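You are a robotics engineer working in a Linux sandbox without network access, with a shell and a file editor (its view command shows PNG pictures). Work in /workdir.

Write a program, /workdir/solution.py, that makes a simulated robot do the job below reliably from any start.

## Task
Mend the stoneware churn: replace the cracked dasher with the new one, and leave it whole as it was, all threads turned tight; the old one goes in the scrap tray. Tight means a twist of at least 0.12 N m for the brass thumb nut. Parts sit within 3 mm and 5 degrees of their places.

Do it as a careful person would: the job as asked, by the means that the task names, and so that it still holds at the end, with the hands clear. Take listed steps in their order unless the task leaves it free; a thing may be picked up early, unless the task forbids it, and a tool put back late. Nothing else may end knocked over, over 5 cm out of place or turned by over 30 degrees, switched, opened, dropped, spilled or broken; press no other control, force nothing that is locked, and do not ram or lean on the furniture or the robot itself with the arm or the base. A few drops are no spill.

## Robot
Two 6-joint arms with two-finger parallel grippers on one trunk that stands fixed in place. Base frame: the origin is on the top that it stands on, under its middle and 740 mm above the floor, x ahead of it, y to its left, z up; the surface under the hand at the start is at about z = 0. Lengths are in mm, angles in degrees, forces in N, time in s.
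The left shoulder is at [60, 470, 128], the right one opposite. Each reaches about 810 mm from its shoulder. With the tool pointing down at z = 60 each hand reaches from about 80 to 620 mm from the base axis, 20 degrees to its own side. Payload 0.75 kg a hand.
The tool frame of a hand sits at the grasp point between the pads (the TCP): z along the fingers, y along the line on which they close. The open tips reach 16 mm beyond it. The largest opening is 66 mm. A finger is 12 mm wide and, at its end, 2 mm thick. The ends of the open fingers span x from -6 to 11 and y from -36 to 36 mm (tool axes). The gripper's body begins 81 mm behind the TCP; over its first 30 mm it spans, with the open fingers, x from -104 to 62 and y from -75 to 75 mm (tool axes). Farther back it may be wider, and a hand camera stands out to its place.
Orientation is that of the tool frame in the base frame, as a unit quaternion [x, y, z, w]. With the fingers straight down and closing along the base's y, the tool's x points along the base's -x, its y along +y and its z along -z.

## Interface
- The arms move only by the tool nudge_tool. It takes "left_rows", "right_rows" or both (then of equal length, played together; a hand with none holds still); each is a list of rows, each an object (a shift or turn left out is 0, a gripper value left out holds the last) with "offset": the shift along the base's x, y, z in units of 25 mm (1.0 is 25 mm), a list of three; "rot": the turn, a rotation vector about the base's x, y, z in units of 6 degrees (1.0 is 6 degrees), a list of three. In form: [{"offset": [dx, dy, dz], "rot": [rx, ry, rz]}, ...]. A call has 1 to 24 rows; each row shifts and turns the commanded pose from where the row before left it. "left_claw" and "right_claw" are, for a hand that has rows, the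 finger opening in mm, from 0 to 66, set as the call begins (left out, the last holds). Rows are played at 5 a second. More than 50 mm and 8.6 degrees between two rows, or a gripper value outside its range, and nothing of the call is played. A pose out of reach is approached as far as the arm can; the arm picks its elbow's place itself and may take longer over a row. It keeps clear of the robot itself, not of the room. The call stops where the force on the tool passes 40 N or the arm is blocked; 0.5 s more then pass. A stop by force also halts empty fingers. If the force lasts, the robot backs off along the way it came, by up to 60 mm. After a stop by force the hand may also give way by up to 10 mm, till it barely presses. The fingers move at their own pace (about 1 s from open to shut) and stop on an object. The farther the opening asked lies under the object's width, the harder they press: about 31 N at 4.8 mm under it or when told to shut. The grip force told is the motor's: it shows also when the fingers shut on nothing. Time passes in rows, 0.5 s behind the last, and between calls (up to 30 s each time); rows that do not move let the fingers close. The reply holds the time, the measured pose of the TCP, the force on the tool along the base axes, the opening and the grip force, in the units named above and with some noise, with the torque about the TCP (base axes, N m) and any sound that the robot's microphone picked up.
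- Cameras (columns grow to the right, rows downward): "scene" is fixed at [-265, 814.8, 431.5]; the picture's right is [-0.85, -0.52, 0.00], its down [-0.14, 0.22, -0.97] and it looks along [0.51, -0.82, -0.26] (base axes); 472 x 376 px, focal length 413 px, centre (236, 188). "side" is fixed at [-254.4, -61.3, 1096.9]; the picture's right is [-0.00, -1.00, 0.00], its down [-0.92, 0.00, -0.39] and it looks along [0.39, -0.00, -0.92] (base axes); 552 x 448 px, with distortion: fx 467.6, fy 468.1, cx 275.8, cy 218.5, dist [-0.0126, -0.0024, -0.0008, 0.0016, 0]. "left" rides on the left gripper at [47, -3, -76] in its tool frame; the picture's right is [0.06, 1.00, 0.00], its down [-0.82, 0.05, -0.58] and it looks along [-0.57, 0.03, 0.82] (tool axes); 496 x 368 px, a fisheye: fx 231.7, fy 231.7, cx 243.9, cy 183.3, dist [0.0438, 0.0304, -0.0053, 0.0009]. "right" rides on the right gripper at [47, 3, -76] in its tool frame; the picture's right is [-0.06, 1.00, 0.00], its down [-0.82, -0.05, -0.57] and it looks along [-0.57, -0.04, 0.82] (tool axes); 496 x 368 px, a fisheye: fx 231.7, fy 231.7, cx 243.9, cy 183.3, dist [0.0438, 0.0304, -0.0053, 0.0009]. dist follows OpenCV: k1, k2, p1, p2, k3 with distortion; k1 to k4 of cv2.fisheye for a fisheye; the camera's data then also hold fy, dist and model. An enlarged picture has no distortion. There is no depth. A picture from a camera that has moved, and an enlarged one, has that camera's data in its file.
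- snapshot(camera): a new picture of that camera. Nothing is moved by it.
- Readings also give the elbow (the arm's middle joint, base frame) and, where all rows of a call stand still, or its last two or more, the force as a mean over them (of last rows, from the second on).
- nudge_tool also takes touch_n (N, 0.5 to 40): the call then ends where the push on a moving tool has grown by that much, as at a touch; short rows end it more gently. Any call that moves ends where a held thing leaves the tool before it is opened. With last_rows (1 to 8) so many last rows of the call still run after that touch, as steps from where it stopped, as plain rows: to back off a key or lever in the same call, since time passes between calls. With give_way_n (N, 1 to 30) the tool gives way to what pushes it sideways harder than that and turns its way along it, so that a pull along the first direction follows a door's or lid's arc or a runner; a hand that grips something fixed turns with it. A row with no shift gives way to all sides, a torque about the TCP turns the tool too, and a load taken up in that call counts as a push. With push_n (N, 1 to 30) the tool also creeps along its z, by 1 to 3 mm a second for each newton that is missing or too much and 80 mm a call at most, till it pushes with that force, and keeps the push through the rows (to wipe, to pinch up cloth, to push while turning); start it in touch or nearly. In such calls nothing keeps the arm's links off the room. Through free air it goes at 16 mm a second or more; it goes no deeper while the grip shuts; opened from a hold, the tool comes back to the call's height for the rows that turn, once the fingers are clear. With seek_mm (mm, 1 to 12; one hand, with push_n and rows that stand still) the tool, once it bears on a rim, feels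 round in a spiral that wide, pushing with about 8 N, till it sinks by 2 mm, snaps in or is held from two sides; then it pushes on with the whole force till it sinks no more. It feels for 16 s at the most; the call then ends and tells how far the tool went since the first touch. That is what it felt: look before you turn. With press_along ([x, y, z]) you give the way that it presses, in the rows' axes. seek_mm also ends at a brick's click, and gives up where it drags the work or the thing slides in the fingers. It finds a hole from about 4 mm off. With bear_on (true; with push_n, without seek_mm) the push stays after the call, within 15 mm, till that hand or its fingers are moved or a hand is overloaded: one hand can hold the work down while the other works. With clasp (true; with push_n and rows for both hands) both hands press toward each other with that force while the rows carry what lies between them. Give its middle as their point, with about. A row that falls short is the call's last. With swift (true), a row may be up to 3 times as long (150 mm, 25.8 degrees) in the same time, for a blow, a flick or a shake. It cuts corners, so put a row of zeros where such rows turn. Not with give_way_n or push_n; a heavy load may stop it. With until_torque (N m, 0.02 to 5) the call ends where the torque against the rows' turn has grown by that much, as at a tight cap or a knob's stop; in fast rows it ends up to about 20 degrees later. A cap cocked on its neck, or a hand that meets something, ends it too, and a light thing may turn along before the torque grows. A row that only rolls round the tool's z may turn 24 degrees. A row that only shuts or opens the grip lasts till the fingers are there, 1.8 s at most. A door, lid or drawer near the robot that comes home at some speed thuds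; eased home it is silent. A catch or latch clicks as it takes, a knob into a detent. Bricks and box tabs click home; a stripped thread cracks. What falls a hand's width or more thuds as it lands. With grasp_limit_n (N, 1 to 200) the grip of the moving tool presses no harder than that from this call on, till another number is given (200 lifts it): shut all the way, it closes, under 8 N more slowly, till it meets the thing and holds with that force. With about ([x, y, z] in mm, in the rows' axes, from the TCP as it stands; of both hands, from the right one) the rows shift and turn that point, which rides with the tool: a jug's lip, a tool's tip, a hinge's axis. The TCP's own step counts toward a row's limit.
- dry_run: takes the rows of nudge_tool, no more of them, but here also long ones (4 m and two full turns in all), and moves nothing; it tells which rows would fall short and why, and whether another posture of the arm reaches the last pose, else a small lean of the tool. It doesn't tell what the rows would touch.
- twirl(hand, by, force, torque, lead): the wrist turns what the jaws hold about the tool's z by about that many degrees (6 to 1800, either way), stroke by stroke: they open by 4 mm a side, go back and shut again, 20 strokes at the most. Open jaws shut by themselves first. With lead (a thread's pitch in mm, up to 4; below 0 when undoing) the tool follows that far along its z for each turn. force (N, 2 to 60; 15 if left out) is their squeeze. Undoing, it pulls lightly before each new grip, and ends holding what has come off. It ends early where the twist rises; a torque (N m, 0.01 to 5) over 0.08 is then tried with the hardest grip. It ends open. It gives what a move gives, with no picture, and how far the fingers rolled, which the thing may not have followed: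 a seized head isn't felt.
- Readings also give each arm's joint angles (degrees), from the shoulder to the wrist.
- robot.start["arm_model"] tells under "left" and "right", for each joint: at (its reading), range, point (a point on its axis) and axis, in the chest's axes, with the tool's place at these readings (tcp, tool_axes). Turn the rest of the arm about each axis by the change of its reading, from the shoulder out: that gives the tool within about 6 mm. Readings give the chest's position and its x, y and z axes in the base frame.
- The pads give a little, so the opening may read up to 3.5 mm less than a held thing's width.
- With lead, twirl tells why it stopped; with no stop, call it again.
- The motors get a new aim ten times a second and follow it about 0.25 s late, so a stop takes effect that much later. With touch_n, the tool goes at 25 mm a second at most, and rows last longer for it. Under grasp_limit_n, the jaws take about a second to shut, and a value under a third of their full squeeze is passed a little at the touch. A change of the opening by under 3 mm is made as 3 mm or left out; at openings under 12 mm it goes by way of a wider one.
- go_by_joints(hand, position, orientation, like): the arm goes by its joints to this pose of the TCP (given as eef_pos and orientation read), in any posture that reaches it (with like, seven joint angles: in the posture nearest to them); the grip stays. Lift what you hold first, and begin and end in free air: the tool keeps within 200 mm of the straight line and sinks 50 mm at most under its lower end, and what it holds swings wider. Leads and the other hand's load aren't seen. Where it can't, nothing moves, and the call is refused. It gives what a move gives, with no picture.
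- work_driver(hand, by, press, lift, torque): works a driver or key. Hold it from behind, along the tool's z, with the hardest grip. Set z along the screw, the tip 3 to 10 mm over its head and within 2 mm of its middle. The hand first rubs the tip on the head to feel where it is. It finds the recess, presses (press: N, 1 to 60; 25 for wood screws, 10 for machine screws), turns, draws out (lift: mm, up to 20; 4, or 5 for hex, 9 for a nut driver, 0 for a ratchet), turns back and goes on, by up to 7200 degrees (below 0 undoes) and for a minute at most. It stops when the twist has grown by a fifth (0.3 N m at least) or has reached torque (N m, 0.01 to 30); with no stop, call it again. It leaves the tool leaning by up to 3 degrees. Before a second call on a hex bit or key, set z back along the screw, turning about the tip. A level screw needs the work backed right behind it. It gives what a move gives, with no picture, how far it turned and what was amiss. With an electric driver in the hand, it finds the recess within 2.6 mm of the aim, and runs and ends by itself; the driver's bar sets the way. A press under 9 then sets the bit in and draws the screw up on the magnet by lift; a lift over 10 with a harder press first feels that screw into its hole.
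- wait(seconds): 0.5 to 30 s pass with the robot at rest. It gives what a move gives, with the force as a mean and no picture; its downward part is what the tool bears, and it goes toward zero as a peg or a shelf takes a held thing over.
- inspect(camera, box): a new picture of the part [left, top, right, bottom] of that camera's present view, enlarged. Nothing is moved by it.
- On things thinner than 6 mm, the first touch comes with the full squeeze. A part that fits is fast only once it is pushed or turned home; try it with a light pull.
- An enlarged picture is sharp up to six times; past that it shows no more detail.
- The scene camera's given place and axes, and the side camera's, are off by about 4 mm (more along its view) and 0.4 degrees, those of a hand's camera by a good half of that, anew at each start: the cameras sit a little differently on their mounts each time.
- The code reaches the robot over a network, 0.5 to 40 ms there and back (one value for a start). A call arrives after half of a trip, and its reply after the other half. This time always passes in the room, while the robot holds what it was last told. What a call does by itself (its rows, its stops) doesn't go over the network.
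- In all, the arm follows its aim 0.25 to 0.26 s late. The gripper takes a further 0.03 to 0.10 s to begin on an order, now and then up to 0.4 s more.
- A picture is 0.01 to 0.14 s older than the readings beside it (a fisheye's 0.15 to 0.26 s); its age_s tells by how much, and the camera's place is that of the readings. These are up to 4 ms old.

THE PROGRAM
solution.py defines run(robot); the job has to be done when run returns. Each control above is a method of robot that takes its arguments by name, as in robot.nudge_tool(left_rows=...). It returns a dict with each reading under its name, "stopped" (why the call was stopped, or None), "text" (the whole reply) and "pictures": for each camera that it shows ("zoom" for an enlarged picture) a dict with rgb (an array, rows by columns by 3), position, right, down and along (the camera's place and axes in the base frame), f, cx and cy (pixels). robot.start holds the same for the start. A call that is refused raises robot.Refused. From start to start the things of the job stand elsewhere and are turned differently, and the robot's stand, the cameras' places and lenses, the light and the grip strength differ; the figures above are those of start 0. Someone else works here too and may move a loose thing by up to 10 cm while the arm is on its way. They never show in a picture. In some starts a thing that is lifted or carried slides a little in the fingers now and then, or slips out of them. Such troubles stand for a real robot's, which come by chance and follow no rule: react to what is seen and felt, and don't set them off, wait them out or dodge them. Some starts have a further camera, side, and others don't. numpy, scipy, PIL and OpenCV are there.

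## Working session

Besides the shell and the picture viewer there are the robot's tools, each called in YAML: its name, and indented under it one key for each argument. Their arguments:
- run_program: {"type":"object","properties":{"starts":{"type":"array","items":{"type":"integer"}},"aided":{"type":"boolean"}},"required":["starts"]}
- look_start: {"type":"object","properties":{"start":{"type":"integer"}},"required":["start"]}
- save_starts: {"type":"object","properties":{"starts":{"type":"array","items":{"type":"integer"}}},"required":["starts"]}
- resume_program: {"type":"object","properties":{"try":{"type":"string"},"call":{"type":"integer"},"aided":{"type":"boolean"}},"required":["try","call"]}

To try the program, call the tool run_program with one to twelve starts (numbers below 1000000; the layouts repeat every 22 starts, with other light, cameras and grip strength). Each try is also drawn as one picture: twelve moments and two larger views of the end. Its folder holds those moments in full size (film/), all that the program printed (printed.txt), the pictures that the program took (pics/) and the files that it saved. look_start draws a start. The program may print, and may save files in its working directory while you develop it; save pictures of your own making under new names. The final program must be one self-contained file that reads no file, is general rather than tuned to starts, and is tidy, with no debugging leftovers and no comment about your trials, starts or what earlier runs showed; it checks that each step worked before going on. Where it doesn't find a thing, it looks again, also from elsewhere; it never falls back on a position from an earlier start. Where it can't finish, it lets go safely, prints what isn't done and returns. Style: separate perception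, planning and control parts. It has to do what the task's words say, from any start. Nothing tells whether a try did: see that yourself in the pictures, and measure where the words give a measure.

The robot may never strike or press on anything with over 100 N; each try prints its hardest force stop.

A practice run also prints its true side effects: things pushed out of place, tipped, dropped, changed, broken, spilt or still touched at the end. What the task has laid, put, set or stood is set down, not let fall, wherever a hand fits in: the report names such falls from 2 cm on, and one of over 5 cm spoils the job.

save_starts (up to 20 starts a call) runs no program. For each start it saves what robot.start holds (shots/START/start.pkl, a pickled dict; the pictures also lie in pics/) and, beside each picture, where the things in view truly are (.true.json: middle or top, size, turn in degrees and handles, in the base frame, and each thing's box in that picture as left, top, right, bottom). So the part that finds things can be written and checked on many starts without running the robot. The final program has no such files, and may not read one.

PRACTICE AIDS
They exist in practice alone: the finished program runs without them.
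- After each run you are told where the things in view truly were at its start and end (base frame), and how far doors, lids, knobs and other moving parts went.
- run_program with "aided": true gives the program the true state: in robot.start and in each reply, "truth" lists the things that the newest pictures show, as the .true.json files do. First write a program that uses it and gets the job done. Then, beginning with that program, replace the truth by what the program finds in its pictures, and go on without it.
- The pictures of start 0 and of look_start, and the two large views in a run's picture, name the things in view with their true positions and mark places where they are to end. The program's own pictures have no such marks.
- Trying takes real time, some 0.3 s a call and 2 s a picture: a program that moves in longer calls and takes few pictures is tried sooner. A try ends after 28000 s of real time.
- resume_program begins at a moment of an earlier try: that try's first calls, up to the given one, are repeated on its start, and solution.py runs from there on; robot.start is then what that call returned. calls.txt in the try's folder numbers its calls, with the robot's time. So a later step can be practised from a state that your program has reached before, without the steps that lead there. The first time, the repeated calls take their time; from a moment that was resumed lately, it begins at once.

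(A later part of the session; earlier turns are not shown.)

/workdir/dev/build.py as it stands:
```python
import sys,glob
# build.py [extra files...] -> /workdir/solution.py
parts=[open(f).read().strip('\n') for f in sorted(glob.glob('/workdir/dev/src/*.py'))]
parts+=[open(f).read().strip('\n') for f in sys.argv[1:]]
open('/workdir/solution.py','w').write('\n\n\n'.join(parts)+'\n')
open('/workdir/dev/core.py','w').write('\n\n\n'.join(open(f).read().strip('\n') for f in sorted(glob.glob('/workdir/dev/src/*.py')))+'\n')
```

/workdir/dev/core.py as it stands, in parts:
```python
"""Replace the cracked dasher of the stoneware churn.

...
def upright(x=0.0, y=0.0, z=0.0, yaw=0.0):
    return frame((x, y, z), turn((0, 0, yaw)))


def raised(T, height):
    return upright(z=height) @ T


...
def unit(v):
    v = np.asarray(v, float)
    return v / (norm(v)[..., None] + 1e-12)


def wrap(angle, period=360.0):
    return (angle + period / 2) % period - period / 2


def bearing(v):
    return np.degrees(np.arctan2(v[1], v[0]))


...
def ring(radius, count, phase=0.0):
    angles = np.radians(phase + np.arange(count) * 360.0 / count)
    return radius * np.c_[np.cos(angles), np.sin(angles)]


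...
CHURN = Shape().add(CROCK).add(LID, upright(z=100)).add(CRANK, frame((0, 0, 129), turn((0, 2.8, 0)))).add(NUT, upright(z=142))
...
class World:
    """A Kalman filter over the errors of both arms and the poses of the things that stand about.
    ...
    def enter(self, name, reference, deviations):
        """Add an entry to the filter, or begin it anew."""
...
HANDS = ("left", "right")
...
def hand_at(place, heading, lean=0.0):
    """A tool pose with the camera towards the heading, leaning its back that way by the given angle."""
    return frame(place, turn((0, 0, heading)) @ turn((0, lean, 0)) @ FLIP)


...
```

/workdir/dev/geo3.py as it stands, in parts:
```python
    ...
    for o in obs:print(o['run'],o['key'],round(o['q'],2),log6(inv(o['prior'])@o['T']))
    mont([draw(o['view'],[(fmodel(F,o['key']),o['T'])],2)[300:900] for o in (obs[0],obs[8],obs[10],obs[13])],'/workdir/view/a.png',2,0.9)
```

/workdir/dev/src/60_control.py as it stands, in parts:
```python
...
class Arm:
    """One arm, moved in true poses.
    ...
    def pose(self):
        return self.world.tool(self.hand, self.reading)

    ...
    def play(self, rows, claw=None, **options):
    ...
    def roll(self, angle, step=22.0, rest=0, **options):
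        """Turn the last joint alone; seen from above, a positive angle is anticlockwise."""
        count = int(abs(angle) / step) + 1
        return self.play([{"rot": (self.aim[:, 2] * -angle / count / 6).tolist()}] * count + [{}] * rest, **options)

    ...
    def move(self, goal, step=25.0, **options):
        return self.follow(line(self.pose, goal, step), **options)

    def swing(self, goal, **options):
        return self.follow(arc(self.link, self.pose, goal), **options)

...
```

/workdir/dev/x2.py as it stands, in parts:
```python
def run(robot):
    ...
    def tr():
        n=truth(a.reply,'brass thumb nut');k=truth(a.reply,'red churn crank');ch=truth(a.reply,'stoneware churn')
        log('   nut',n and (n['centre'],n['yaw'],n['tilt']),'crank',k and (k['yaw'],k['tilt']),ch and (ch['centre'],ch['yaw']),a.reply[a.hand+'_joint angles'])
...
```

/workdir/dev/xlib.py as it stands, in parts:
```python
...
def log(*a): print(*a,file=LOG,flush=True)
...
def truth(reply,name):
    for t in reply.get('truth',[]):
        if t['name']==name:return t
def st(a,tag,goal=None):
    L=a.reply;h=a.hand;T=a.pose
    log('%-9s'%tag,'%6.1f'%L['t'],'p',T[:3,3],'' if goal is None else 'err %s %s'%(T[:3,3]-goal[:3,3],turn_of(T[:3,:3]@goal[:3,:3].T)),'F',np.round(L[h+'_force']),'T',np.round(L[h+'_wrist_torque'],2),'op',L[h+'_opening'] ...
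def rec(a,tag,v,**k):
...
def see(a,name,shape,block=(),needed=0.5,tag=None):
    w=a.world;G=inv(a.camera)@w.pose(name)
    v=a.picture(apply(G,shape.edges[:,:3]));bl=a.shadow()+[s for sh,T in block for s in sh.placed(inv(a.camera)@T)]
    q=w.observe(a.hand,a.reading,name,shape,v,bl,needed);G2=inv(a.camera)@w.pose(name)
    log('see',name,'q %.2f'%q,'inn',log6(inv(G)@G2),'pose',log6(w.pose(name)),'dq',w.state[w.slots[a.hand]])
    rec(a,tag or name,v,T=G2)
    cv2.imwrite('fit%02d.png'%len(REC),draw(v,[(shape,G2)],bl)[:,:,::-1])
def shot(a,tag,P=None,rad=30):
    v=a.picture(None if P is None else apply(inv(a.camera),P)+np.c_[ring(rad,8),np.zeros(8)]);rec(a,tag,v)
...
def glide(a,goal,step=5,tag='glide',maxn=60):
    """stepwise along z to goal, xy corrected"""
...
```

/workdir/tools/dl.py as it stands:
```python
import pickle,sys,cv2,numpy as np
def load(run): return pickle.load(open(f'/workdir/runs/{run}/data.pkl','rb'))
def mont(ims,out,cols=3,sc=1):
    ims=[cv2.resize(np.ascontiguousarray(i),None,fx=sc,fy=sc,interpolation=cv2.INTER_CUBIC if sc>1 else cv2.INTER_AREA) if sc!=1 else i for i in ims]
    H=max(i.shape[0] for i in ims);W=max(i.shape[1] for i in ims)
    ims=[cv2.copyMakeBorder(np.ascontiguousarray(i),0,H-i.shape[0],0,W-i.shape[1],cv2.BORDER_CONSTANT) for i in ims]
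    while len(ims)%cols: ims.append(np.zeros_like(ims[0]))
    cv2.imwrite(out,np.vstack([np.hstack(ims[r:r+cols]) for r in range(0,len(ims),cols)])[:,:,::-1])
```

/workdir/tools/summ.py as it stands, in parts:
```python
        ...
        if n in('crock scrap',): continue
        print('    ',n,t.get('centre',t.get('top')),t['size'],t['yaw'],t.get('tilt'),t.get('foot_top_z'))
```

```bash
cd /workdir; cut -c1-200 runs/010_start9/log.txt | tail -n +9 | grep -v -E '^(slow|glide)' | tail -n +11
```

```text
   nut ([215.0, 8.0, 148.0], -87.0, 0) crank (-100.0, 3) ([215.0, 8.0, 77.0], -101.0) [71.8, 26.8, 0.0, 65.2, 0.1, 87.5, -114.8]
turn        29.1 p [215.46   8.86 160.87] err [0.46 0.76 0.37] [ -0.22  -0.58 -60.29] F [-4. 11.  1.] T [-0.28 -0.16 -0.05] op 25.2 33.1 
   nut ([215.0, 8.0, 149.0], -177.0, 0) crank (-100.0, 5) ([215.0, 8.0, 77.0], -101.0) [72.0, 26.1, 0.0, 66.3, -0.2, 86.3, 155.7]
open        30.0 p [215.96   9.16 160.38] err [ 0.95  1.07 -0.12] [  0.05  -0.54 -59.71] F [-3.  8. -1.] T [-0.19  0.03 -0.05] op 36.2 0.1 
back        33.3 p [216.54   9.66 157.63] err [ 1.53  1.56 -3.7 ] [0.52 0.4  1.32] F [-3. 11. -4.] T [-0.24 -0.02  0.  ] op 36.2 0.2 
centre      34.0 p [214.47   8.65 158.23] err [-0.54  0.55 -3.1 ] [ 0.52  0.04 -0.38] F [-2. 10. -4.] T [0.05 0.07 0.04] op 36.2 0.1 
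grip        34.9 p [215.27   8.85 158.43] err [ 0.26  0.76 -2.9 ] [ 0.56 -0.21 -0.38] F [-2.  7.  0.] T [-0.18  0.    0.05] op 25.2 33.2 
turn        38.2 p [215.47   9.05 159.08] err [ 0.47  0.96 -2.25] [  0.23  -0.72 -61.41] F [-2. 10. -0.] T [-0.08  0.06 -0.03] op 25.2 33.1 
   nut ([215.0, 8.0, 150.0], 122.0, 0) crank (-101.0, 6) ([215.0, 8.0, 77.0], -101.0) [72.1, 26.2, 0.0, 66.4, -0.6, 86.2, 154.8]
open        39.1 p [214.88   8.56 160.18] err [-0.13  0.46 -1.15] [  0.24  -0.73 -61.01] F [-3. 12. -4.] T [-0.25 -0.02  0.  ] op 36.2 0.1 
back        42.4 p [215.17   7.16 161.39] err [ 0.17 -0.93 -0.77] [-0.24 -0.08 -0.38] F [ 1. -2.  3.] T [0.18 0.06 0.  ] op 36.2 0.0 
centre      43.1 p [214.77   8.16 161.31] err [-0.24  0.07 -0.85] [ 0.12 -0.07 -0.6 ] F [-2.  8. -1.] T [-0.2  -0.02 -0.05] op 36.2 0.0 
grip        44.1 p [215.16   8.96 161.42] err [ 0.16  0.87 -0.74] [ 0.34 -0.14 -0.49] F [-3. 11. -0.] T [-0.22 -0.14 -0.04] op 25.2 33.1 
turn        47.5 p [215.46   9.17 162.08] err [ 0.46  1.07 -0.08] [  0.12  -0.69 -60.93] F [-2. 11. -1.] T [-0.06  0.19 -0.06] op 25.2 32.8 
   nut ([215.0, 8.0, 151.0], 62.0, 0) crank (-139.0, 5) ([215.0, 8.0, 77.0], -101.0) [72.0, 26.1, 0.0, 66.1, -0.4, 86.7, 155.2]
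open        48.4 p [214.97   8.86 162.08] err [-0.04  0.77 -0.08] [  0.12  -0.69 -60.77] F [-2.  7. -1.] T [ 0.13  0.03 -0.03] op 36.2 0.0 
back        51.7 p [214.66   9.17 162.62] err [-0.35  1.07 -0.37] [ 0.38 -0.04  0.24] F [-3. 10. -3.] T [-0.04  0.02 -0.01] op 36.2 0.1 
centre      52.4 p [213.87   8.26 162.71] err [-1.14  0.16 -0.28] [ 0.05  0.07 -0.38] F [-1.  5.  0.] T [ 0.25 -0.03 -0.01] op 36.2 0.1 
grip        53.3 p [215.46   8.97 162.41] err [ 0.45  0.88 -0.58] [ 0.23 -0.11 -0.49] F [-3.  9.  0.] T [-0.18 -0.05  0.07] op 25.2 33.3 
turn        56.7 p [215.56   8.97 163.28] err [0.56 0.88 0.29] [  0.    -0.65 -61.5 ] F [-4. 17. -0.] T [-0.21 -0.21 -0.08] op 25.2 32.7 
   nut ([215.0, 8.0, 152.0], 2.0, 0) crank (-139.0, 5) ([215.0, 8.0, 77.0], -101.0) [72.0, 26.1, 0.0, 65.9, -0.4, 86.8, 154.6]
pull        57.4 p [215.56   8.88 163.3 ] err [0.56 0.78 0.31] [  0.31  -0.5  -60.93] F [-4. 16. -3.] T [-0.24 -0.03 -0.05] op 25.2 32.9 
pull        58.1 p [215.46   8.88 163.31] err [0.46 0.78 0.32] [  0.38  -0.27 -60.77] F [-3. 15. -6.] T [-0.32 -0.04 -0.03] op 25.2 33.1 
pull        58.8 p [215.47   8.78 163.32] err [0.46 0.68 0.33] [  0.64  -0.22 -60.77] F [-4. 14. -9.] T [-0.36 -0.06 -0.02] op 25.2 33.2 
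unpull      59.5 p [215.56   8.88 163.3 ] err [0.56 0.78 0.31] [  0.34  -0.38 -60.85] F [ 3. -5. 13.] T [ 0.42  0.24 -0.07] op 25.2 32.9 
open        60.4 p [215.98   7.07 160.47] err [ 0.98 -1.03 -2.52] [ -0.07  -0.88 -60.77] F [ 4. -5.  4.] T [ 0.24  0.02 -0.03] op 36.2 0.1 
back        63.7 p [214.96   7.87 162.79] err [-0.04 -0.23 -1.03] [-0.35 -0.05 -0.02] F [-3. 11. -3.] T [-0.14 -0.11 -0.01] op 36.2 0.1 
centre      64.5 p [215.06   8.17 163.31] err [ 0.06  0.08 -0.51] [ 0.16  0.04 -0.49] F [-4. 13. -5.] T [-0.25 -0.04  0.05] op 36.2 0.1 
grip        65.4 p [215.66   8.58 163.51] err [ 0.65  0.48 -0.31] [ 0.23 -0.11 -0.49] F [-1.  6.  1.] T [-0.04  0.01  0.06] op 25.2 32.5 
turn        68.7 p [215.27   8.58 164.28] err [0.26 0.48 0.46] [  0.08  -0.8  -61.66] F [-2. 14. -0.] T [-0.17  0.02 -0.03] op 25.2 33.4 
   nut ([215.0, 8.0, 152.0], -59.0, 0) crank (160.0, 5) ([215.0, 8.0, 77.0], -101.0) [72.1, 26.1, 0.0, 65.6, -0.5, 87.0, 154.6]
pull        69.4 p [215.27   8.48 164.31] err [0.26 0.39 0.49] [  0.49  -0.3  -61.02] F [-3. 14. -2.] T [-0.35 -0.09 -0.06] op 25.2 33.2 
pull        70.1 p [215.27   8.38 164.32] err [0.26 0.29 0.5 ] [  0.68  -0.11 -61.01] F [-4. 16. -6.] T [-0.3  -0.13 -0.04] op 25.2 33.1 
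pull        70.8 p [215.27   8.28 164.34] err [0.26 0.19 0.52] [  0.9    0.2  -61.01] F [-4. 14. -8.] T [-0.35 -0.09 -0.05] op 25.2 33.8 
unpull      71.5 p [215.37   8.38 164.33] err [0.36 0.29 0.51] [  0.72   0.01 -60.93] F [ 2. -4. 12.] T [ 0.43  0.18 -0.04] op 25.2 33.0 
open        72.5 p [215.99   6.37 161.4 ] err [ 0.98 -1.72 -2.42] [  0.19  -0.46 -60.93] F [ 4. -7.  3.] T [ 0.23 -0.03 -0.02] op 36.2 0.0 
back        75.9 p [214.46   8.26 162.02] err [-0.54  0.17 -2.63] [ 0.3   0.11 -0.38] F [-2. 11. -4.] T [-0.08  0.    0.02] op 36.2 0.1 
centre      76.7 p [214.57   7.47 164.02] err [-0.43 -0.62 -0.63] [ 0.27 -0.   -0.38] F [-3. 12. -3.] T [-0.25  0.    0.  ] op 36.2 0.1 
grip        77.6 p [215.76   8.19 165.12] err [0.75 0.09 0.47] [ 0.34 -0.14 -0.38] F [-1.  7.  0.] T [-0.13 -0.07  0.  ] op 25.2 32.2 
turn        81.0 p [215.37   8.08 165.57] err [ 0.36 -0.01  0.92] [ -0.14  -0.73 -60.77] F [-2.  8.  1.] T [-0.03  0.05 -0.04] op 25.2 33.6 
   nut ([215.0, 8.0, 153.0], -119.0, 0) crank (99.0, 5) ([215.0, 8.0, 77.0], -101.0) [72.1, 26.1, 0.0, 65.4, -0.3, 87.1, 155.3]
pull        81.7 p [215.37   8.08 165.58] err [ 0.36 -0.01  0.93] [ -0.03  -0.77 -60.44] F [-4. 14. -8.] T [-0.27 -0.06 -0.06] op 25.2 33.4 
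pull        82.4 p [215.37   7.99 165.59] err [ 0.36 -0.11  0.94] [  0.19  -0.46 -60.45] F [ -4.  13. -10.] T [-0.35 -0.03 -0.05] op 25.2 33.3 
pull        83.2 p [215.37   7.89 165.72] err [ 0.36 -0.21  1.07] [  0.53  -0.19 -60.44] F [ -5.  15. -13.] T [-0.32 -0.08 -0.02] op 25.2 32.8 
unpull      83.9 p [215.37   7.99 165.59] err [ 0.36 -0.11  0.94] [  0.19  -0.46 -60.45] F [ 4. -6. 12.] T [ 0.36  0.28 -0.07] op 25.2 32.9 
open        84.8 p [215.37   7.78 165.59] err [ 0.36 -0.31  0.94] [  0.04  -0.54 -60.45] F [-0.  5. -0.] T [ 0.07  0.01 -0.04] op 36.2 0.0 
back        88.1 p [215.55   8.29 166.6 ] err [0.55 0.19 1.12] [-0.09 -0.01  0.6 ] F [-4. 13. -3.] T [-0.24  0.    0.02] op 36.2 0.1 
centre      88.8 p [215.26   7.79 166.6 ] err [ 0.26 -0.31  1.12] [-0.13 -0.11 -0.49] F [-1.  5.  0.] T [0.14 0.11 0.01] op 36.2 0.0 
grip        89.9 p [215.75   8.19 166.5 ] err [0.75 0.1  1.02] [-0.02 -0.15 -0.49] F [-3. 13. -0.] T [-0.23 -0.12  0.04] op 25.2 33.2 
turn        93.2 p [215.17   8.29 167.06] err [0.16 0.19 1.58] [ -0.22  -0.96 -61.66] F [-2. 13. -0.] T [ 0.01  0.06 -0.02] op 25.2 33.1 
   nut ([215.0, 8.0, 154.0], -179.0, 0) crank (99.0, 5) ([215.0, 8.0, 77.0], -101.0) [72.1, 25.9, 0.0, 65.4, -0.5, 87.1, 154.6]
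pull        93.9 p [215.17   8.29 167.07] err [0.16 0.19 1.59] [ -0.03  -0.77 -61.34] F [-3. 14. -4.] T [-0.28 -0.12 -0.06] op 25.2 32.8 
pull        94.7 p [215.16   8.19 167.09] err [0.16 0.09 1.61] [  0.19  -0.46 -61.34] F [-4. 14. -8.] T [-0.31 -0.13 -0.04] op 25.2 33.0 
pull        95.4 p [215.27   7.99 167.21] err [ 0.26 -0.1   1.73] [  0.38  -0.26 -61.34] F [-4. 15. -9.] T [-0.3  -0.08 -0.06] op 25.2 32.5 
unpull      96.1 p [215.37   8.09 167.1 ] err [ 0.36 -0.    1.62] [  0.31  -0.49 -61.34] F [ 2. -5. 12.] T [ 0.44  0.22 -0.06] op 25.2 33.1 
open        97.0 p [215.08   6.78 165.28] err [ 0.08 -1.31 -0.2 ] [ -0.03  -0.77 -60.77] F [ 2. -5.  4.] T [ 0.21  0.09 -0.04] op 36.2 0.2 
back       100.3 p [214.97   7.18 165.4 ] err [-0.04 -0.91 -0.91] [-0.09 -0.01 -0.38] F [-2.  7. -2.] T [-0.07  0.04  0.02] op 36.2 0.0 
centre     101.0 p [214.97   7.18 165.3 ] err [-0.04 -0.91 -1.01] [-0.09 -0.   -0.74] F [-1.  3.  0.] T [-0.17  0.01  0.04] op 36.2 0.1 
grip       101.9 p [216.06   7.89 164.9 ] err [ 1.06 -0.21 -1.41] [-0.05 -0.26 -0.6 ] F [ 3. -5.  7.] T [0.25 0.07 0.03] op 25.2 32.9 
turn       105.3 p [214.87   8.08 165.77] err [-0.13 -0.02 -0.54] [ -0.07  -0.88 -61.02] F [-3. 13.  0.] T [-0.25 -0.07 -0.04] op 25.2 32.6 
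   nut ([215.0, 8.0, 155.0], 121.0, 1) crank (99.0, 6) ([215.0, 8.0, 77.0], -101.0) [72.2, 26.0, 0.0, 65.6, -0.5, 86.9, 155.3]
pull       106.1 p [214.57   8.09 168.38] err [-0.43 -0.    2.07] [  0.09  -0.81 -60.85] F [-5. 13. -5.] T [-0.18 -0.11 -0.04] op 25.2 32.7 
off
   nut ([214.0, 8.0, 157.0], 121.0, 1) crank (99.0, 6) ([215.0, 8.0, 77.0], -101.0) [72.2, 26.1, 0.0, 64.8, -0.5, 87.8, 155.5]
```

View /workdir/runs/010_start9/film.png

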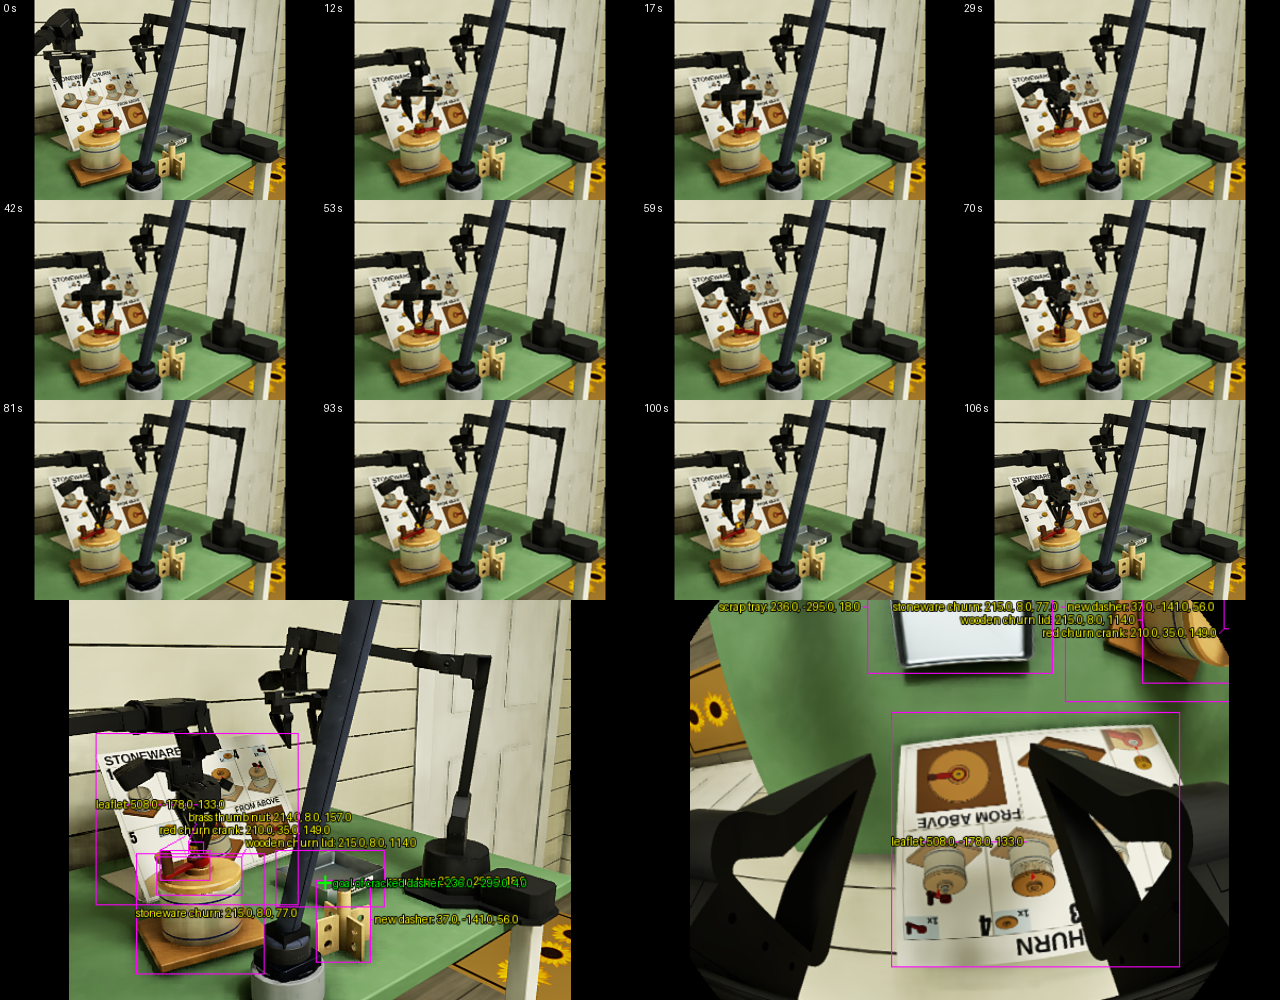

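```bash
cd /workdir/dev && df -h /workdir | tail -1; cat > tape.py <<'E'
# ---- record / replay ----
import os,pickle,json
def _pack(r):
    r=dict(r)
    if r.get('pictures'): r['pictures']={k:{**p,'rgb':cv2.imencode('.png',np.ascontiguousarray(p['rgb']))[1]} for k,p in r['pictures'].items()}
    return r
def _unpack(r):
    r=dict(r)
    if r.get('pictures'): r['pictures']={k:{**p,'rgb':cv2.imdecode(p['rgb'],1)} for k,p in r['pictures'].items()}
    return r
def read_tape(path):
    out=[]
    with open(path,'rb') as f:
        while True:
            try: out.append(pickle.load(f))
            except EOFError: return out
class TapeEnd(BaseException): pass
class Tape:
    def __init__(s,robot,src=None,upto=None):
        s.robot=robot;s.old=[];s.n=0
        s.Refused=getattr(robot,'Refused',KeyError)
        if robot is not None and os.path.exists('/workdir/dev/resume.txt') and robot.start.get('t',1)>0.5:
            src,upto=open('/workdir/dev/resume.txt').read().split();upto=int(upto)
        if src: s.old=read_tape(f'/workdir/runs/{src}/tape.pkl')[:None if upto is None else upto+1]
        s.f=open('tape.pkl','wb') if robot is not None else None
        s.start=_unpack(s.old[0][2]) if s.old else robot.start
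        s.save('start',{},s.start)
    def save(s,name,kw,r):
        if s.f: pickle.dump((name,kw,_pack(r)),s.f);s.f.flush()
    def __getattr__(s,name):
        def call(**kw):
            s.n+=1
            if s.n<len(s.old):
                assert s.old[s.n][0]==name,(s.n,name,s.old[s.n][0])
                r=_unpack(s.old[s.n][2])
            elif s.robot is None: raise TapeEnd()
            else: r=getattr(s.robot,name)(**kw)
            s.save(name,kw,r)
            return r
        return call
_run=run
def run(robot):
    global TAPE
    TAPE=Tape(robot)
    _run(TAPE)
E
sed -i "s/log('%-9s'%tag,/log('%3d'%a.robot.n,'%-9s'%tag,/" xlib.py
cat > x3.py <<'E'
def tr(a,*names):
    for nm in names:
        n=truth(a.reply,nm);log('      ',nm,n and (n['centre'],n['size'],n['yaw'],n['tilt'],n['foot_top_z']))
def views(a,tag,P,z,rad,heads=(0,70,-70),lean=0,back=0):
    h0=bearing(a.link.shoulder[:2]-np.array(P[:2]))
    for dh in heads:
        g=hand_at(np.r_[np.array(P[:2])+ring(back,1,h0+dh)[0],z],h0+dh,lean);a.swing(g,rest=2);st(a,'view',g);shot(a,tag,P,rad)
def take(a,g,op,lift,tag,first=3):
    a.swing(raised(g,50),claw=op);glide(a,g,10)
    a.play([{}]*2,claw=0);st(a,'grip',g);shot(a,tag+' grip')
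    glide(a,raised(g,10),first,'up');glide(a,raised(g,lift),12,'up');a.play([{}]*2);shot(a,tag+' held')
def put(a,xy,z,op,tag,head=0):
    h0=bearing(a.link.shoulder[:2]-np.array(xy))
    g=hand_at([*xy,z],h0+head);a.swing(hand_at([*xy,a.pose[2,3]],h0+head));a.move(raised(g,30));st(a,'over',g);glide(a,raised(g,6),12);glide(a,raised(g,-1),3,maxn=4)
    a.play([{}]*2,claw=op);st(a,'open',g);a.move(raised(g,60))
    return g
def run(robot):
    w=World(robot.start);arms={h:Arm(robot,w,h) for h in HANDS}
    ch=truth(robot.start,'stoneware churn');c=np.array(ch['centre'][:2])
    a=arms['left' if c[1]>0 else 'right']
    w.enter('churn',upright(*c,0,ch['yaw']),[1,1,.1,.05,.05,1])
    back=a.link.shoulder[:2]-c;h0=bearing(back);u=np.r_[unit(back),0]
    for dh,off,z,lean in((0,20,250,0),(-70,0,225,0),(-150,0,205,0)):
        g=hand_at(np.r_[c,z]+off*u,h0+dh,lean);a.swing(g,rest=2,claw=40);st(a,'look',g)
        see(a,'churn',CHURN)
    C=w.pose('churn');c=C[:2,3]
    g=hand_at([*c,163.5],h0-150);glide(a,g,8)
    for i in range(8):
        a.play([{}],claw=10);st(a,'grip',g)
        a.roll(300);st(a,'turn',g);tr(a,'brass thumb nut','red churn crank')
        if i==7:break
        a.play([{}],claw=36)
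        a.roll(-300);g=raised(g,.83);st(a,'back',g)
        a.move(g);st(a,'centre',g)
    g=hand_at([*c,g[2,3]],h0+150)
    glide(a,raised(g,10),3,'up');a.move(raised(g,40),rest=2);shot(a,'nut held',[*c,175],45)
    g=put(a,(420,560),20.5,40,'nut');tr(a,'brass thumb nut')
    views(a,'nut',(420,560,6),60,22,(0,60));views(a,'nut',(420,560,6),50,22,(0,),30,30)
    a.move(raised(a.pose,170))
    views(a,'nonut',(*c,145),200,50,(0,90,-90,150));tr(a,'red churn crank','stoneware churn')
    k=truth(a.reply,'red churn crank');hd=h0+wrap(k['yaw']-h0,180)
    take(a,hand_at([*c,147.5],hd),48,50,'crank');tr(a,'red churn crank')
    put(a,(300,560),18.5,48,'crank');tr(a,'red churn crank')
    views(a,'crank',(300,560,10),85,65,(0,80,-80,155));views(a,'crank',(300,560,10),60,65,(75,-75),35,40)
    a.move(raised(a.pose,170))
    views(a,'nocrank',(*c,140),190,30,(0,80));views(a,'nocrank',(*c,135),180,30,(0,),25,30);tr(a,'wooden churn lid','cracked dasher')
    take(a,hand_at([*c,136],h0),62,75,'lid');tr(a,'wooden churn lid')
    put(a,(330,400),36,62,'lid');tr(a,'wooden churn lid')
    views(a,'lid',(330,400,15),110,75,(0,80));views(a,'lid',(330,400,15),60,75,(0,),30,50)
    a.move(raised(a.pose,170))
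    views(a,'nolid',(*c,110),200,75,(0,60,-60));views(a,'nolid',(*c,120),185,40,(0,),25,30);tr(a,'cracked dasher')
    take(a,hand_at([*c,128],h0),40,140,'dasher');tr(a,'cracked dasher','stoneware churn')
    put(a,(480,400),98,40,'dasher');tr(a,'cracked dasher')
    views(a,'old',(480,400,60),165,70,(0,60,-60));views(a,'old',(480,400,60),150,70,(0,),30,50)
    a.move(raised(a.pose,100))
    views(a,'empty',(*c,100),210,80,(0,80,-80));views(a,'rod',(*c,140),190,25,(0,80));views(a,'rod',(*c,130),185,45,(0,),25,30)
    log(a.reply['truth'])
E
python build.py xlib.py x3.py tape.py
```

```text
/dev/vda        252G  1.8G   80G   3% /
```

run_program:
  starts: [0]
  aided: true

```text
start 0: the program ran to its end; ended at 383 s after 278 calls; force stops 0; side effects: none; picture: runs/011_start0/film.png
truly, at the start (base frame, mm): stoneware churn middle [148.0, 242.0, 77.0], turned -92.0 degrees; new dasher middle [197.0, -1.0, 56.0], turned -63.0 degrees; wooden churn lid middle [148.0, 242.0, 114.0], turned -92.0 degrees; red churn crank middle [147.0, 216.0, 149.0], turned -92.0 degrees; brass thumb nut middle [148.0, 242.0, 148.0], turned -92.0 degrees; crock scrap top [103.0, -232.0, 4.0], turned -74.0 degrees; leaflet middle [441.0, 28.0, 133.0], turned -100.0 degrees; scrap tray middle [103.0, -232.0, 18.0], turned -74.0 degrees
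truly, at the end (base frame, mm): stoneware churn middle [148.0, 242.0, 77.0], turned -92.0 degrees; new dasher middle [197.0, -1.0, 56.0], turned -63.0 degrees; wooden churn lid middle [331.0, 398.0, 14.0], turned -35.0 degrees; red churn crank middle [327.0, 569.0, 21.0], turned 22.0 degrees; brass thumb nut middle [423.0, 559.0, 6.0], turned 81.0 degrees; cracked dasher middle [482.0, 397.0, 56.0], turned -33.0 degrees; crock scrap top [103.0, -232.0, 4.0], turned -74.0 degrees; leaflet middle [441.0, 28.0, 133.0], turned -100.0 degrees; scrap tray middle [103.0, -232.0, 18.0], turned -74.0 degrees
```

```bash
cd /workdir; cut -c1-170 runs/011_start0/log.txt | grep -v -E ' (glide|view|back|centre|look) |^see' | tail -n +1 | head -150
```

```text
 13 grip        16.9 p [148.1  241.96 163.47] err [ 0.4   0.06 -0.03] [-0.03 -0.06  0.04] F [0. 0. 9.] T [0.09 0.13 0.02] op 25.5 30.7 
 14 turn        20.2 p [148.01 242.12 163.79] err [0.31 0.23 0.29] [ -0.05  -0.81 -60.86] F [ 1.  1. 13.] T [0.16 0.1  0.  ] op 25.7 31.3 
       brass thumb nut ([148.0, 242.0, 149.0], [27.0, 27.0, 12.0], -152.0, 0, [143.0, 155.0])
       red churn crank ([146.0, 215.0, 149.0], [81.0, 35.0, 42.0], -91.0, 5, [124.0, 173.0])
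 18 grip        26.9 p [147.08 242.84 162.48] err [-0.62  0.95 -1.85] [ 0.25  0.09 -0.57] F [-1.  8. -0.] T [-0.37  0.04  0.02] op 25.7 31.2 
 19 turn        30.3 p [148.15 243.63 163.18] err [ 0.45  1.74 -1.15] [  0.77  -0.2  -61.44] F [-1.  7.  4.] T [-0.11 -0.07 -0.08] op 25.5 30.7 
       brass thumb nut ([148.0, 242.0, 150.0], [27.0, 27.0, 12.0], 147.0, 0, [144.0, 156.0])
       red churn crank ([146.0, 215.0, 149.0], [81.0, 35.0, 42.0], -92.0, 6, [124.0, 174.0])
 23 grip        36.2 p [146.86 242.84 163.39] err [-0.83  0.95 -1.77] [ 0.39  0.16 -0.69] F [-2.  6. -2.] T [-0.38 -0.03  0.01] op 25.7 31.2 
 24 turn        39.6 p [148.14 243.21 164.42] err [ 0.45  1.32 -0.74] [  0.73   0.07 -61.04] F [1. 6. 0.] T [-0.17  0.15 -0.03] op 25.7 30.5 
       brass thumb nut ([148.0, 242.0, 151.0], [27.0, 27.0, 12.0], 87.0, 0, [145.0, 157.0])
       red churn crank ([146.0, 215.0, 149.0], [81.0, 35.0, 42.0], -92.0, 6, [124.0, 174.0])
 28 grip        45.9 p [147.36 242.42 165.11] err [-0.33  0.53 -0.88] [ 0.31  0.31 -0.6 ] F [-2.  3. -1.] T [-0.04 -0.19 -0.02] op 25.7 31.1 
 29 turn        49.2 p [147.96 242.59 165.64] err [ 0.26  0.7  -0.35] [  0.31  -0.05 -61.05] F [1. 2. 2.] T [-0.19  0.01 -0.07] op 25.7 30.6 
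       brass thumb nut ([148.0, 242.0, 152.0], [27.0, 27.0, 12.0], 27.0, 0, [146.0, 158.0])
       red churn crank ([146.0, 215.0, 149.0], [81.0, 35.0, 42.0], -92.0, 6, [124.0, 174.0])
 33 grip        55.3 p [146.84 242.83 166.31] err [-0.85  0.94 -0.51] [ 0.31  0.31 -0.5 ] F [-1.  6. -2.] T [-0.29 -0.07 -0.04] op 25.5 31.5 
 34 turn        58.8 p [148.22 243.35 166.98] err [0.53 1.46 0.16] [  0.78  -0.18 -60.9 ] F [-1.  5. -0.] T [-0.1  -0.02 -0.11] op 25.5 31.2 
       brass thumb nut ([148.0, 242.0, 152.0], [27.0, 27.0, 12.0], -32.0, 0, [146.0, 158.0])
       red churn crank ([146.0, 215.0, 149.0], [81.0, 35.0, 42.0], -92.0, 6, [123.0, 174.0])
 38 grip        64.7 p [147.66 242.12 167.13] err [-0.04  0.22 -0.52] [ 0.25 -0.27 -0.97] F [-0.  3. -0.] T [-0.16  0.1  -0.03] op 25.7 31.4 
 39 turn        68.0 p [148.05 242.35 167.9 ] err [0.35 0.45 0.25] [  0.46  -0.35 -61.96] F [ 0.  4. -0.] T [-0.13 -0.07 -0.06] op 25.5 31.0 
       brass thumb nut ([148.0, 242.0, 153.0], [27.0, 27.0, 12.0], -94.0, 0, [147.0, 159.0])
       red churn crank ([146.0, 215.0, 149.0], [81.0, 35.0, 42.0], -92.0, 6, [123.0, 174.0])
 43 grip        74.0 p [147.24 242.51 167.84] err [-0.45  0.62 -0.64] [ 0.15 -0.23 -0.72] F [-1.  4. -1.] T [-0.26 -0.07  0.  ] op 25.7 30.9 
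 44 turn        77.3 p [147.93 242.84 168.59] err [0.23 0.95 0.11] [  0.47  -0.34 -60.98] F [1. 4. 2.] T [-0.15  0.15 -0.02] op 25.7 31.3 
       brass thumb nut ([148.0, 242.0, 154.0], [27.0, 27.0, 12.0], -153.0, 0, [148.0, 160.0])
       red churn crank ([146.0, 215.0, 149.0], [81.0, 35.0, 42.0], -92.0, 6, [123.0, 174.0])
 48 grip        83.6 p [147.45 242.34 168.6 ] err [-0.25  0.45 -0.71] [ 0.02  0.17 -0.48] F [-2.  3.  0.] T [-0.24 -0.02  0.  ] op 25.7 31.1 
 49 turn        86.9 p [147.84 242.24 169.01] err [ 0.15  0.35 -0.3 ] [  0.36  -0.3  -60.59] F [-0.  4. -0.] T [-0.18  0.02  0.  ] op 25.7 31.2 
       brass thumb nut ([148.0, 242.0, 154.0], [27.0, 27.0, 12.0], 147.0, 1, [148.0, 160.0])
       red churn crank ([146.0, 215.0, 149.0], [81.0, 35.0, 42.0], -92.0, 6, [123.0, 174.0])
 50 up          87.7 p [147.82 242.43 170.32] err [ 0.13  0.54 -8.99] [ 0.25 -0.33 -0.03] F [-2.  7. -6.] T [-0.19 -0.19 -0.05] op 25.7 30.4 
 51 up          88.4 p [147.52 242.17 172.3 ] err [-0.18  0.27 -7.01] [0.11 0.16 0.52] F [-2.  6. -6.] T [-0.19 -0.2  -0.03] op 25.7 30.8 
 52 up          89.1 p [147.53 240.79 175.21] err [-0.16 -1.11 -4.1 ] [-0.06  0.17  0.09] F [-2.  4. -5.] T [-0.23 -0.17  0.02] op 25.7 31.1 
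 53 up          89.9 p [147.59 241.58 177.42] err [-0.11 -0.31 -1.89] [ 0.26  0.32 -0.17] F [-2.  4. -7.] T [-0.24 -0.14 -0.01] op 25.7 30.8 
 54 up          90.6 p [148.58 241.98 177.71] err [ 0.88  0.09 -1.6 ] [ 0.33  0.24 -0.1 ] F [-0.  2. -6.] T [-0.24 -0.04 -0.04] op 25.7 30.2 
 55 up          91.3 p [148.59 241.69 178.7 ] err [ 0.89 -0.2  -0.61] [ 0.08  0.17 -0.11] F [ 2. -2. -6.] T [-0.1  -0.05 -0.05] op 25.7 31.1 
 56 up          92.2 p [147.38 241.47 179.33] err [-0.32 -0.42  0.02] [ 0.09 -0.31  0.31] F [ 0. -1. -5.] T [-0.15 -0.09  0.02] op 25.7 31.2 
 60 over        99.8 p [421.1  563.05  56.58] err [ 1.1   3.05 36.08] [ 0.2  -0.62 -0.47] F [ 3. -0.  4.] T [-0.11  0.16  0.07] op 25.7 31.1 
 88 open       122.4 p [422.04 560.49  23.3 ] err [2.04 0.49 2.8 ] [-0.02 -0.51 -0.04] F [ 3.  0. -0.] T [ 0.02  0.22 -0.02] op 39.8 0.0 
       brass thumb nut ([423.0, 559.0, 6.0], [27.0, 27.0, 12.0], 81.0, 0, [0.0, 12.0])
       red churn crank ([146.0, 215.0, 149.0], [81.0, 35.0, 42.0], -92.0, 6, [123.0, 174.0])
       stoneware churn ([148.0, 242.0, 77.0], [180.0, 160.0, 153.0], -92.0, 0, [0.0, 153.0])
115 grip       169.5 p [147.56 241.79 146.38] err [-0.14 -0.1  -1.12] [ 0.16  0.08 -0.13] F [ 0. -1.  6.] T [-0.02  0.09  0.04] op 33.5 30.8 
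117 up         170.3 p [147.56 241.79 146.38] err [ -0.14  -0.1  -11.12] [ 0.16  0.08 -0.13] F [ 0.  0. -0.] T [-0.21  0.07 -0.01] op 33.5 30.7 
118 up         171.1 p [147.52 242.8  146.57] err [ -0.17   0.91 -10.93] [ 0.49  0.08 -0.22] F [-0.  2. -7.] T [-0.3  -0.02 -0.01] op 33.5 30.7 
119 up         171.8 p [147.71 243.07 147.69] err [ 0.01  1.18 -9.81] [0.48 0.24 0.01] F [-2.  2. -9.] T [-0.24 -0.18 -0.06] op 33.5 30.4 
120 up         172.5 p [147.6  242.85 148.52] err [-0.09  0.96 -8.98] [0.47 0.41 0.  ] F [ 0. -2. -5.] T [ 0.06  0.02 -0.01] op 33.5 30.8 
121 up         173.2 p [147.31 241.89 151.7 ] err [-0.38 -0.01 -5.8 ] [-0.09  0.17 -0.01] F [ 1. -1. -7.] T [-0.14  0.01 -0.02] op 33.5 30.9 
122 up         174.0 p [147.98 242.15 154.64] err [ 0.28  0.26 -2.86] [ 0.01 -0.23  0.37] F [ 1. -0. -7.] T [-0.24 -0.05  0.  ] op 33.5 30.4 
123 up         174.7 p [147.64 242.16 157.94] err [-0.05  0.27  0.44] [ 0.01 -0.22  0.1 ] F [ 0. -1. -7.] T [-0.2  -0.13  0.  ] op 33.5 31.0 
124 up         175.8 p [148.47 240.89 169.47] err [  0.78  -1.   -28.03] [ 0.15 -0.04 -0.16] F [-1.  0. -7.] T [-0.2  -0.17  0.  ] op 33.5 30.6 
125 up         177.1 p [147.59 240.83 181.09] err [ -0.11  -1.06 -16.41] [ 0.06  0.06 -0.34] F [-1. -1. -6.] T [-0.08 -0.1   0.01] op 33.5 30.9 
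126 up         178.2 p [147.2  241.36 192.91] err [-0.49 -0.53 -4.59] [-0.19  0.15 -0.11] F [-0. -1. -6.] T [-0.21 -0.08 -0.04] op 33.5 30.6 
127 up         178.9 p [148.14 242.71 197.75] err [0.45 0.82 0.25] [-0.02 -0.17  0.34] F [ 1. -0. -7.] T [-0.21 -0.04 -0.03] op 33.5 31.2 
       red churn crank ([147.0, 215.0, 201.0], [81.0, 35.0, 42.0], -91.0, 5, [176.0, 226.0])
131 over       185.8 p [302.88 562.56  53.99] err [ 2.88  2.56 35.49] [ 0.27 -0.68  0.61] F [1. 0. 3.] T [-0.03  0.25 -0.04] op 33.5 30.9 
138 open       193.0 p [300.8  559.91  18.18] err [ 0.8  -0.09 -0.32] [-0.06 -0.24  0.28] F [-5. -0. -1.] T [ 0.02 -0.26  0.02] op 47.6 0.1 
       red churn crank ([327.0, 569.0, 21.0], [81.0, 35.0, 42.0], 22.0, 0, [0.0, 42.0])
       wooden churn lid ([148.0, 242.0, 114.0], [132.0, 132.0, 28.0], -92.0, 0, [100.0, 128.0])
       cracked dasher ([148.0, 243.0, 86.0], [100.0, 100.0, 111.0], -92.0, 0, [30.0, 141.0])
169 grip       247.5 p [147.89 241.75 135.29] err [ 0.19 -0.14 -0.71] [ 0.12  0.14 -0.05] F [ 1. -1. 12.] T [0.13 0.03 0.  ] op 45.0 30.6 
171 up         248.5 p [147.78 242.14 135.29] err [  0.08   0.25 -10.71] [ 0.12  0.14 -0.05] F [1. 0. 4.] T [-0.21  0.15 -0.11] op 44.7 30.8 
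172 up         249.3 p [146.94 242.66 135.48] err [ -0.75   0.77 -10.52] [0.55 0.15 0.29] F [ 0.  2. -5.] T [-0.28 -0.05  0.01] op 44.7 30.6 
173 up         250.0 p [147.33 243.26 135.36] err [ -0.37   1.37 -10.64] [0.64 0.09 0.2 ] F [ 1.  0. -5.] T [-0.17  0.03  0.06] op 44.7 30.1 
174 up         250.7 p [147.12 243.17 136.46] err [-0.58  1.28 -9.54] [ 0.63  0.09 -0.23] F [ 0.  0. -9.] T [-0.13 -0.13  0.  ] op 44.7 29.7 
175 up         251.5 p [147.66 241.36 139.39] err [-0.04 -0.53 -6.61] [-0.05  0.12 -0.24] F [-0. -0. -8.] T [-0.14 -0.13  0.01] op 44.7 29.9 
176 up         252.2 p [147.31 241.96 141.79] err [-0.39  0.07 -4.21] [0.12 0.16 0.08] F [ 1.  0. -9.] T [-0.24 -0.1  -0.06] op 44.7 30.7 
177 up         252.9 p [147.69 241.68 145.38] err [-0.01 -0.21 -0.62] [-0.27 -0.   -0.03] F [ 1. -2. -6.] T [-0.07 -0.01  0.01] op 44.7 29.9 
178 up         253.7 p [147.69 241.4  146.47] err [-0.01 -0.49  0.47] [-0.33 -0.09  0.05] F [ 0.  2. -8.] T [-0.25  0.02  0.  ] op 44.7 30.1 
179 up         254.8 p [147.56 241.46 156.76] err [ -0.14  -0.43 -54.24] [ 0.34 -0.09  0.02] F [-1.  1. -9.] T [-0.25 -0.06  0.04] op 44.7 30.2 
180 up         255.9 p [147.25 241.21 169.86] err [ -0.44  -0.68 -41.14] [ 0.33 -0.06 -0.08] F [ 0. -1. -8.] T [-0.26 -0.05  0.01] op 44.7 30.3 
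181 up         257.1 p [149.26 242.18 181.8 ] err [  1.57   0.29 -29.2 ] [-0.3   0.07  0.39] F [-1. -1. -8.] T [-0.22 -0.14  0.  ] op 44.7 30.4 
182 up         258.2 p [148.71 241.06 193.9 ] err [  1.01  -0.83 -17.1 ] [-0.31  0.08  0.14] F [ 0. -0. -8.] T [-0.25 -0.16  0.05] op 44.7 30.6 
183 up         259.3 p [147.12 241.76 207.58] err [-0.58 -0.13 -3.42] [ 0.05  0.   -0.14] F [-0.  2. -9.] T [-0.25 -0.03 -0.04] op 44.7 30.3 
184 up         260.1 p [147.21 241.48 210.57] err [-0.49 -0.41 -0.43] [-0.01 -0.09 -0.16] F [-0.  1. -8.] T [-0.24 -0.02 -0.02] op 44.7 29.8 
       wooden churn lid ([147.0, 242.0, 190.0], [132.0, 132.0, 28.0], -92.0, 1, [175.0, 205.0])
188 over       265.2 p [332.78 399.48  73.49] err [ 2.78 -0.52 37.49] [-0.24 -1.13  0.1 ] F [ 2. -0.  3.] T [ 0.05  0.1  -0.03] op 44.2 29.1 
196 open       273.7 p [330.56 400.01  35.47] err [ 0.56  0.01 -0.53] [ 0.16 -0.28 -0.8 ] F [-2.  1. -1.] T [-0.06 -0.2  -0.01] op 62.1 0.0 
       wooden churn lid ([331.0, 398.0, 14.0], [132.0, 132.0, 28.0], -35.0, 0, [0.0, 28.0])
       cracked dasher ([147.0, 242.0, 86.0], [100.0, 100.0, 111.0], -86.0, 0, [30.0, 141.0])
220 grip       308.5 p [147.77 242.25 128.16] err [0.07 0.36 0.16] [ 0.01 -0.07  0.2 ] F [-0.  0. 11.] T [0.19 0.02 0.01] op 19.5 30.8 
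222 up         309.3 p [147.56 242.37 128.14] err [-0.14  0.48 -9.86] [ 0.11 -0.14 -0.05] F [ 1.  1. -1.] T [-0.33 -0.12  0.02] op 19.5 31.1 
223 up         310.0 p [147.72 243.12 129.38] err [ 0.02  1.23 -8.62] [ 0.28  0.16 -0.16] F [-2.  4. -5.] T [-0.29 -0.29  0.  ] op 19.5 31.5 
224 up         310.7 p [147.48 242.93 132.08] err [-0.21  1.04 -5.92] [ 0.44  0.2  -0.03] F [-2.  6. -6.] T [-0.3  -0.22  0.03] op 19.5 30.8 
225 up         311.5 p [147.58 242.54 132.99] err [-0.11  0.65 -5.01] [ 0.44  0.2  -0.04] F [-1.  6. -6.] T [-0.24 -0.23  0.  ] op 19.5 31.2 
226 up         312.2 p [147.68 241.95 134.69] err [-0.02  0.06 -3.31] [ 0.44  0.21 -0.05] F [-1.  4. -7.] T [-0.14 -0.12  0.  ] op 19.5 31.2 
227 up         312.9 p [147.86 242.05 135.59] err [ 0.17  0.16 -2.41] [ 0.43  0.21 -0.06] F [ 2.  1. -9.] T [-0.2  -0.06  0.01] op 19.5 31.0 
228 up         313.7 p [147.44 242.11 137.94] err [-0.25  0.22 -0.06] [ 0.2  -0.17  0.03] F [ 3.  0. -9.] T [-0.2   0.04  0.  ] op 19.5 30.9 
229 up         314.8 p [147.74 241.75 147.84] err [   0.05   -0.14 -120.16] [ 0.29 -0.21  0.04] F [ 0.  3. -9.] T [-0.15 -0.19  0.  ] op 19.5 30.7 
230 up         316.0 p [147.74 241.8  159.41] err [   0.04   -0.09 -108.59] [-0.    0.26  0.  ] F [ 0.  1. -9.] T [-0.07 -0.22 -0.03] op 19.5 30.9 
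231 up         317.1 p [147.73 241.68 172.18] err [  0.04  -0.21 -95.82] [-0.03  0.03 -0.01] F [ 1.  4. -8.] T [-0.16 -0.01  0.  ] op 19.5 30.7 
232 up         318.2 p [147.66 241.15 184.98] err [ -0.04  -0.74 -83.02] [-0.1  -0.05  0.05] F [ 0.  2. -9.] T [-0.07 -0.1  -0.01] op 19.5 30.3 
233 up         319.4 p [147.28 241.32 197.26] err [ -0.42  -0.57 -70.74] [-0.32 -0.17 -0.05] F [ 1.  0. -8.] T [-0.15 -0.13  0.03] op 19.5 31.1 
234 up         320.5 p [147.53 240.67 209.98] err [ -0.16  -1.22 -58.02] [-0.27 -0.06 -0.15] F [-0.  0. -8.] T [-0.15 -0.11  0.  ] op 19.5 31.4 
235 up         321.6 p [147.78 240.94 223.38] err [  0.08  -0.95 -44.62] [-0.11 -0.03 -0.01] F [-1.  1. -7.] T [-0.23 -0.18 -0.02] op 19.5 31.0 
236 up         322.8 p [147.94 241.28 234.51] err [  0.25  -0.61 -33.49] [-0.15  0.13  0.06] F [-1. -1. -8.] T [-0.24 -0.12 -0.02] op 19.5 31.0 
237 up         323.9 p [147.82 241.56 246.59] err [  0.12  -0.33 -21.41] [-0.21  0.04  0.12] F [ 0.  1. -7.] T [-0.19 -0.12  0.03] op 19.5 31.3 
238 up         325.1 p [148.1  242.34 259.69] err [ 0.4   0.45 -8.31] [-0.21  0.03  0.02] F [-1.  1. -6.] T [-0.21 -0.09  0.02] op 19.5 31.2 
239 up         326.0 p [147.39 242.83 271.05] err [-0.31  0.94  3.05] [-0.48 -0.21 -0.07] F [-1.  6. -7.] T [-0.23  0.01 -0.05] op 19.5 30.9 
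240 up         326.7 p [147.1  242.34 271.06] err [-0.6   0.45  3.06] [-0.32 -0.17 -0.07] F [ 0.  5. -3.] T [ 0.09  0.16 -0.03] op 19.5 31.6 
241 up         327.4 p [147.53 241.23 268.79] err [-0.16 -0.66  0.79] [ 0.12  0.09 -0.06] F [-1.  2.  0.] T [ 0.19  0.08 -0.01] op 19.5 31.4 
242 up         328.2 p [148.03 241.13 268.68] err [ 0.34 -0.76  0.68] [ 0.05 -0.01 -0.06] F [ 0. -2.  4.] T [0.25 0.09 0.05] op 19.5 30.7 
243 up         328.9 p [148.23 241.32 268.59] err [ 0.53 -0.57  0.59] [0.12 0.09 0.35] F [ 1. -2.  4.] T [ 0.23  0.17 -0.04] op 19.5 30.8 
       cracked dasher ([148.0, 242.0, 226.0], [100.0, 100.0, 111.0], -91.0, 1, [169.0, 282.0])
       stoneware churn ([148.0, 242.0, 77.0], [180.0, 160.0, 153.0], -92.0, 0, [0.0, 153.0])
247 over       335.4 p [481.25 401.28 132.49] err [ 1.25  1.28 34.49] [-0.04 -0.52  0.18] F [ 2. -0.  3.] T [ 0.09  0.17 -0.02] op 19.5 31.4 
255 open       343.3 p [481.04 399.19 101.02] err [ 1.04 -0.81  3.02] [-0.44 -0.73 -0.05] F [ 1. -1.  1.] T [0.05 0.26 0.  ] op 39.5 0.0 
       cracked dasher ([482.0, 397.0, 56.0], [100.0, 100.0, 111.0], -33.0, 0, [0.0, 111.0])
[{'name': 'stoneware churn', 'centre': [148.0, 242.0, 77.0], 'size': [180.0, 160.0, 153.0], 'yaw': -92.0, 'tilt': 0, 'foot_top_z': [0.0, 153.0]}, {'name': 'new dasher', '
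```

```bash
cd /workdir; python - <<'E'
import sys;sys.path.insert(0,'tools')
from dl import *
d=load('011_start0')
print([(i,r['tag']) for i,r in enumerate(d)])
def m(idx,out,cols=4,sc=.8):
    ims=[]
    for i in idx:
        im=d[i]['rgb'].copy();cv2.putText(im,f"{i} {d[i]['tag']}",(4,16),0,.6,(255,255,0),1);ims.append(im)
    mont(ims,out,cols,sc)
m(range(3,19),'view/a.png');m(range(19,35),'view/b.png');m(range(35,len(d)),'view/c.png')
E
```

```text
[(0, 'churn'), (1, 'churn'), (2, 'churn'), (3, 'nut held'), (4, 'nut'), (5, 'nut'), (6, 'nut'), (7, 'nonut'), (8, 'nonut'), (9, 'nonut'), (10, 'nonut'), (11, 'crank grip'), (12, 'crank held'), (13, 'crank'), (14, 'crank'), (15, 'crank'), (16, 'crank'), (17, 'crank'), (18, 'crank'), (19, 'nocrank'), (20, 'nocrank'), (21, 'nocrank'), (22, 'lid grip'), (23, 'lid held'), (24, 'lid'), (25, 'lid'), (26, 'lid'), (27, 'nolid'), (28, 'nolid'), (29, 'nolid'), (30, 'nolid'), (31, 'dasher grip'), (32, 'dasher held'), (33, 'old'), (34, 'old'), (35, 'old'), (36, 'old'), (37, 'empty'), (38, 'empty'), (39, 'empty'), (40, 'rod'), (41, 'rod'), (42, 'rod')]
```

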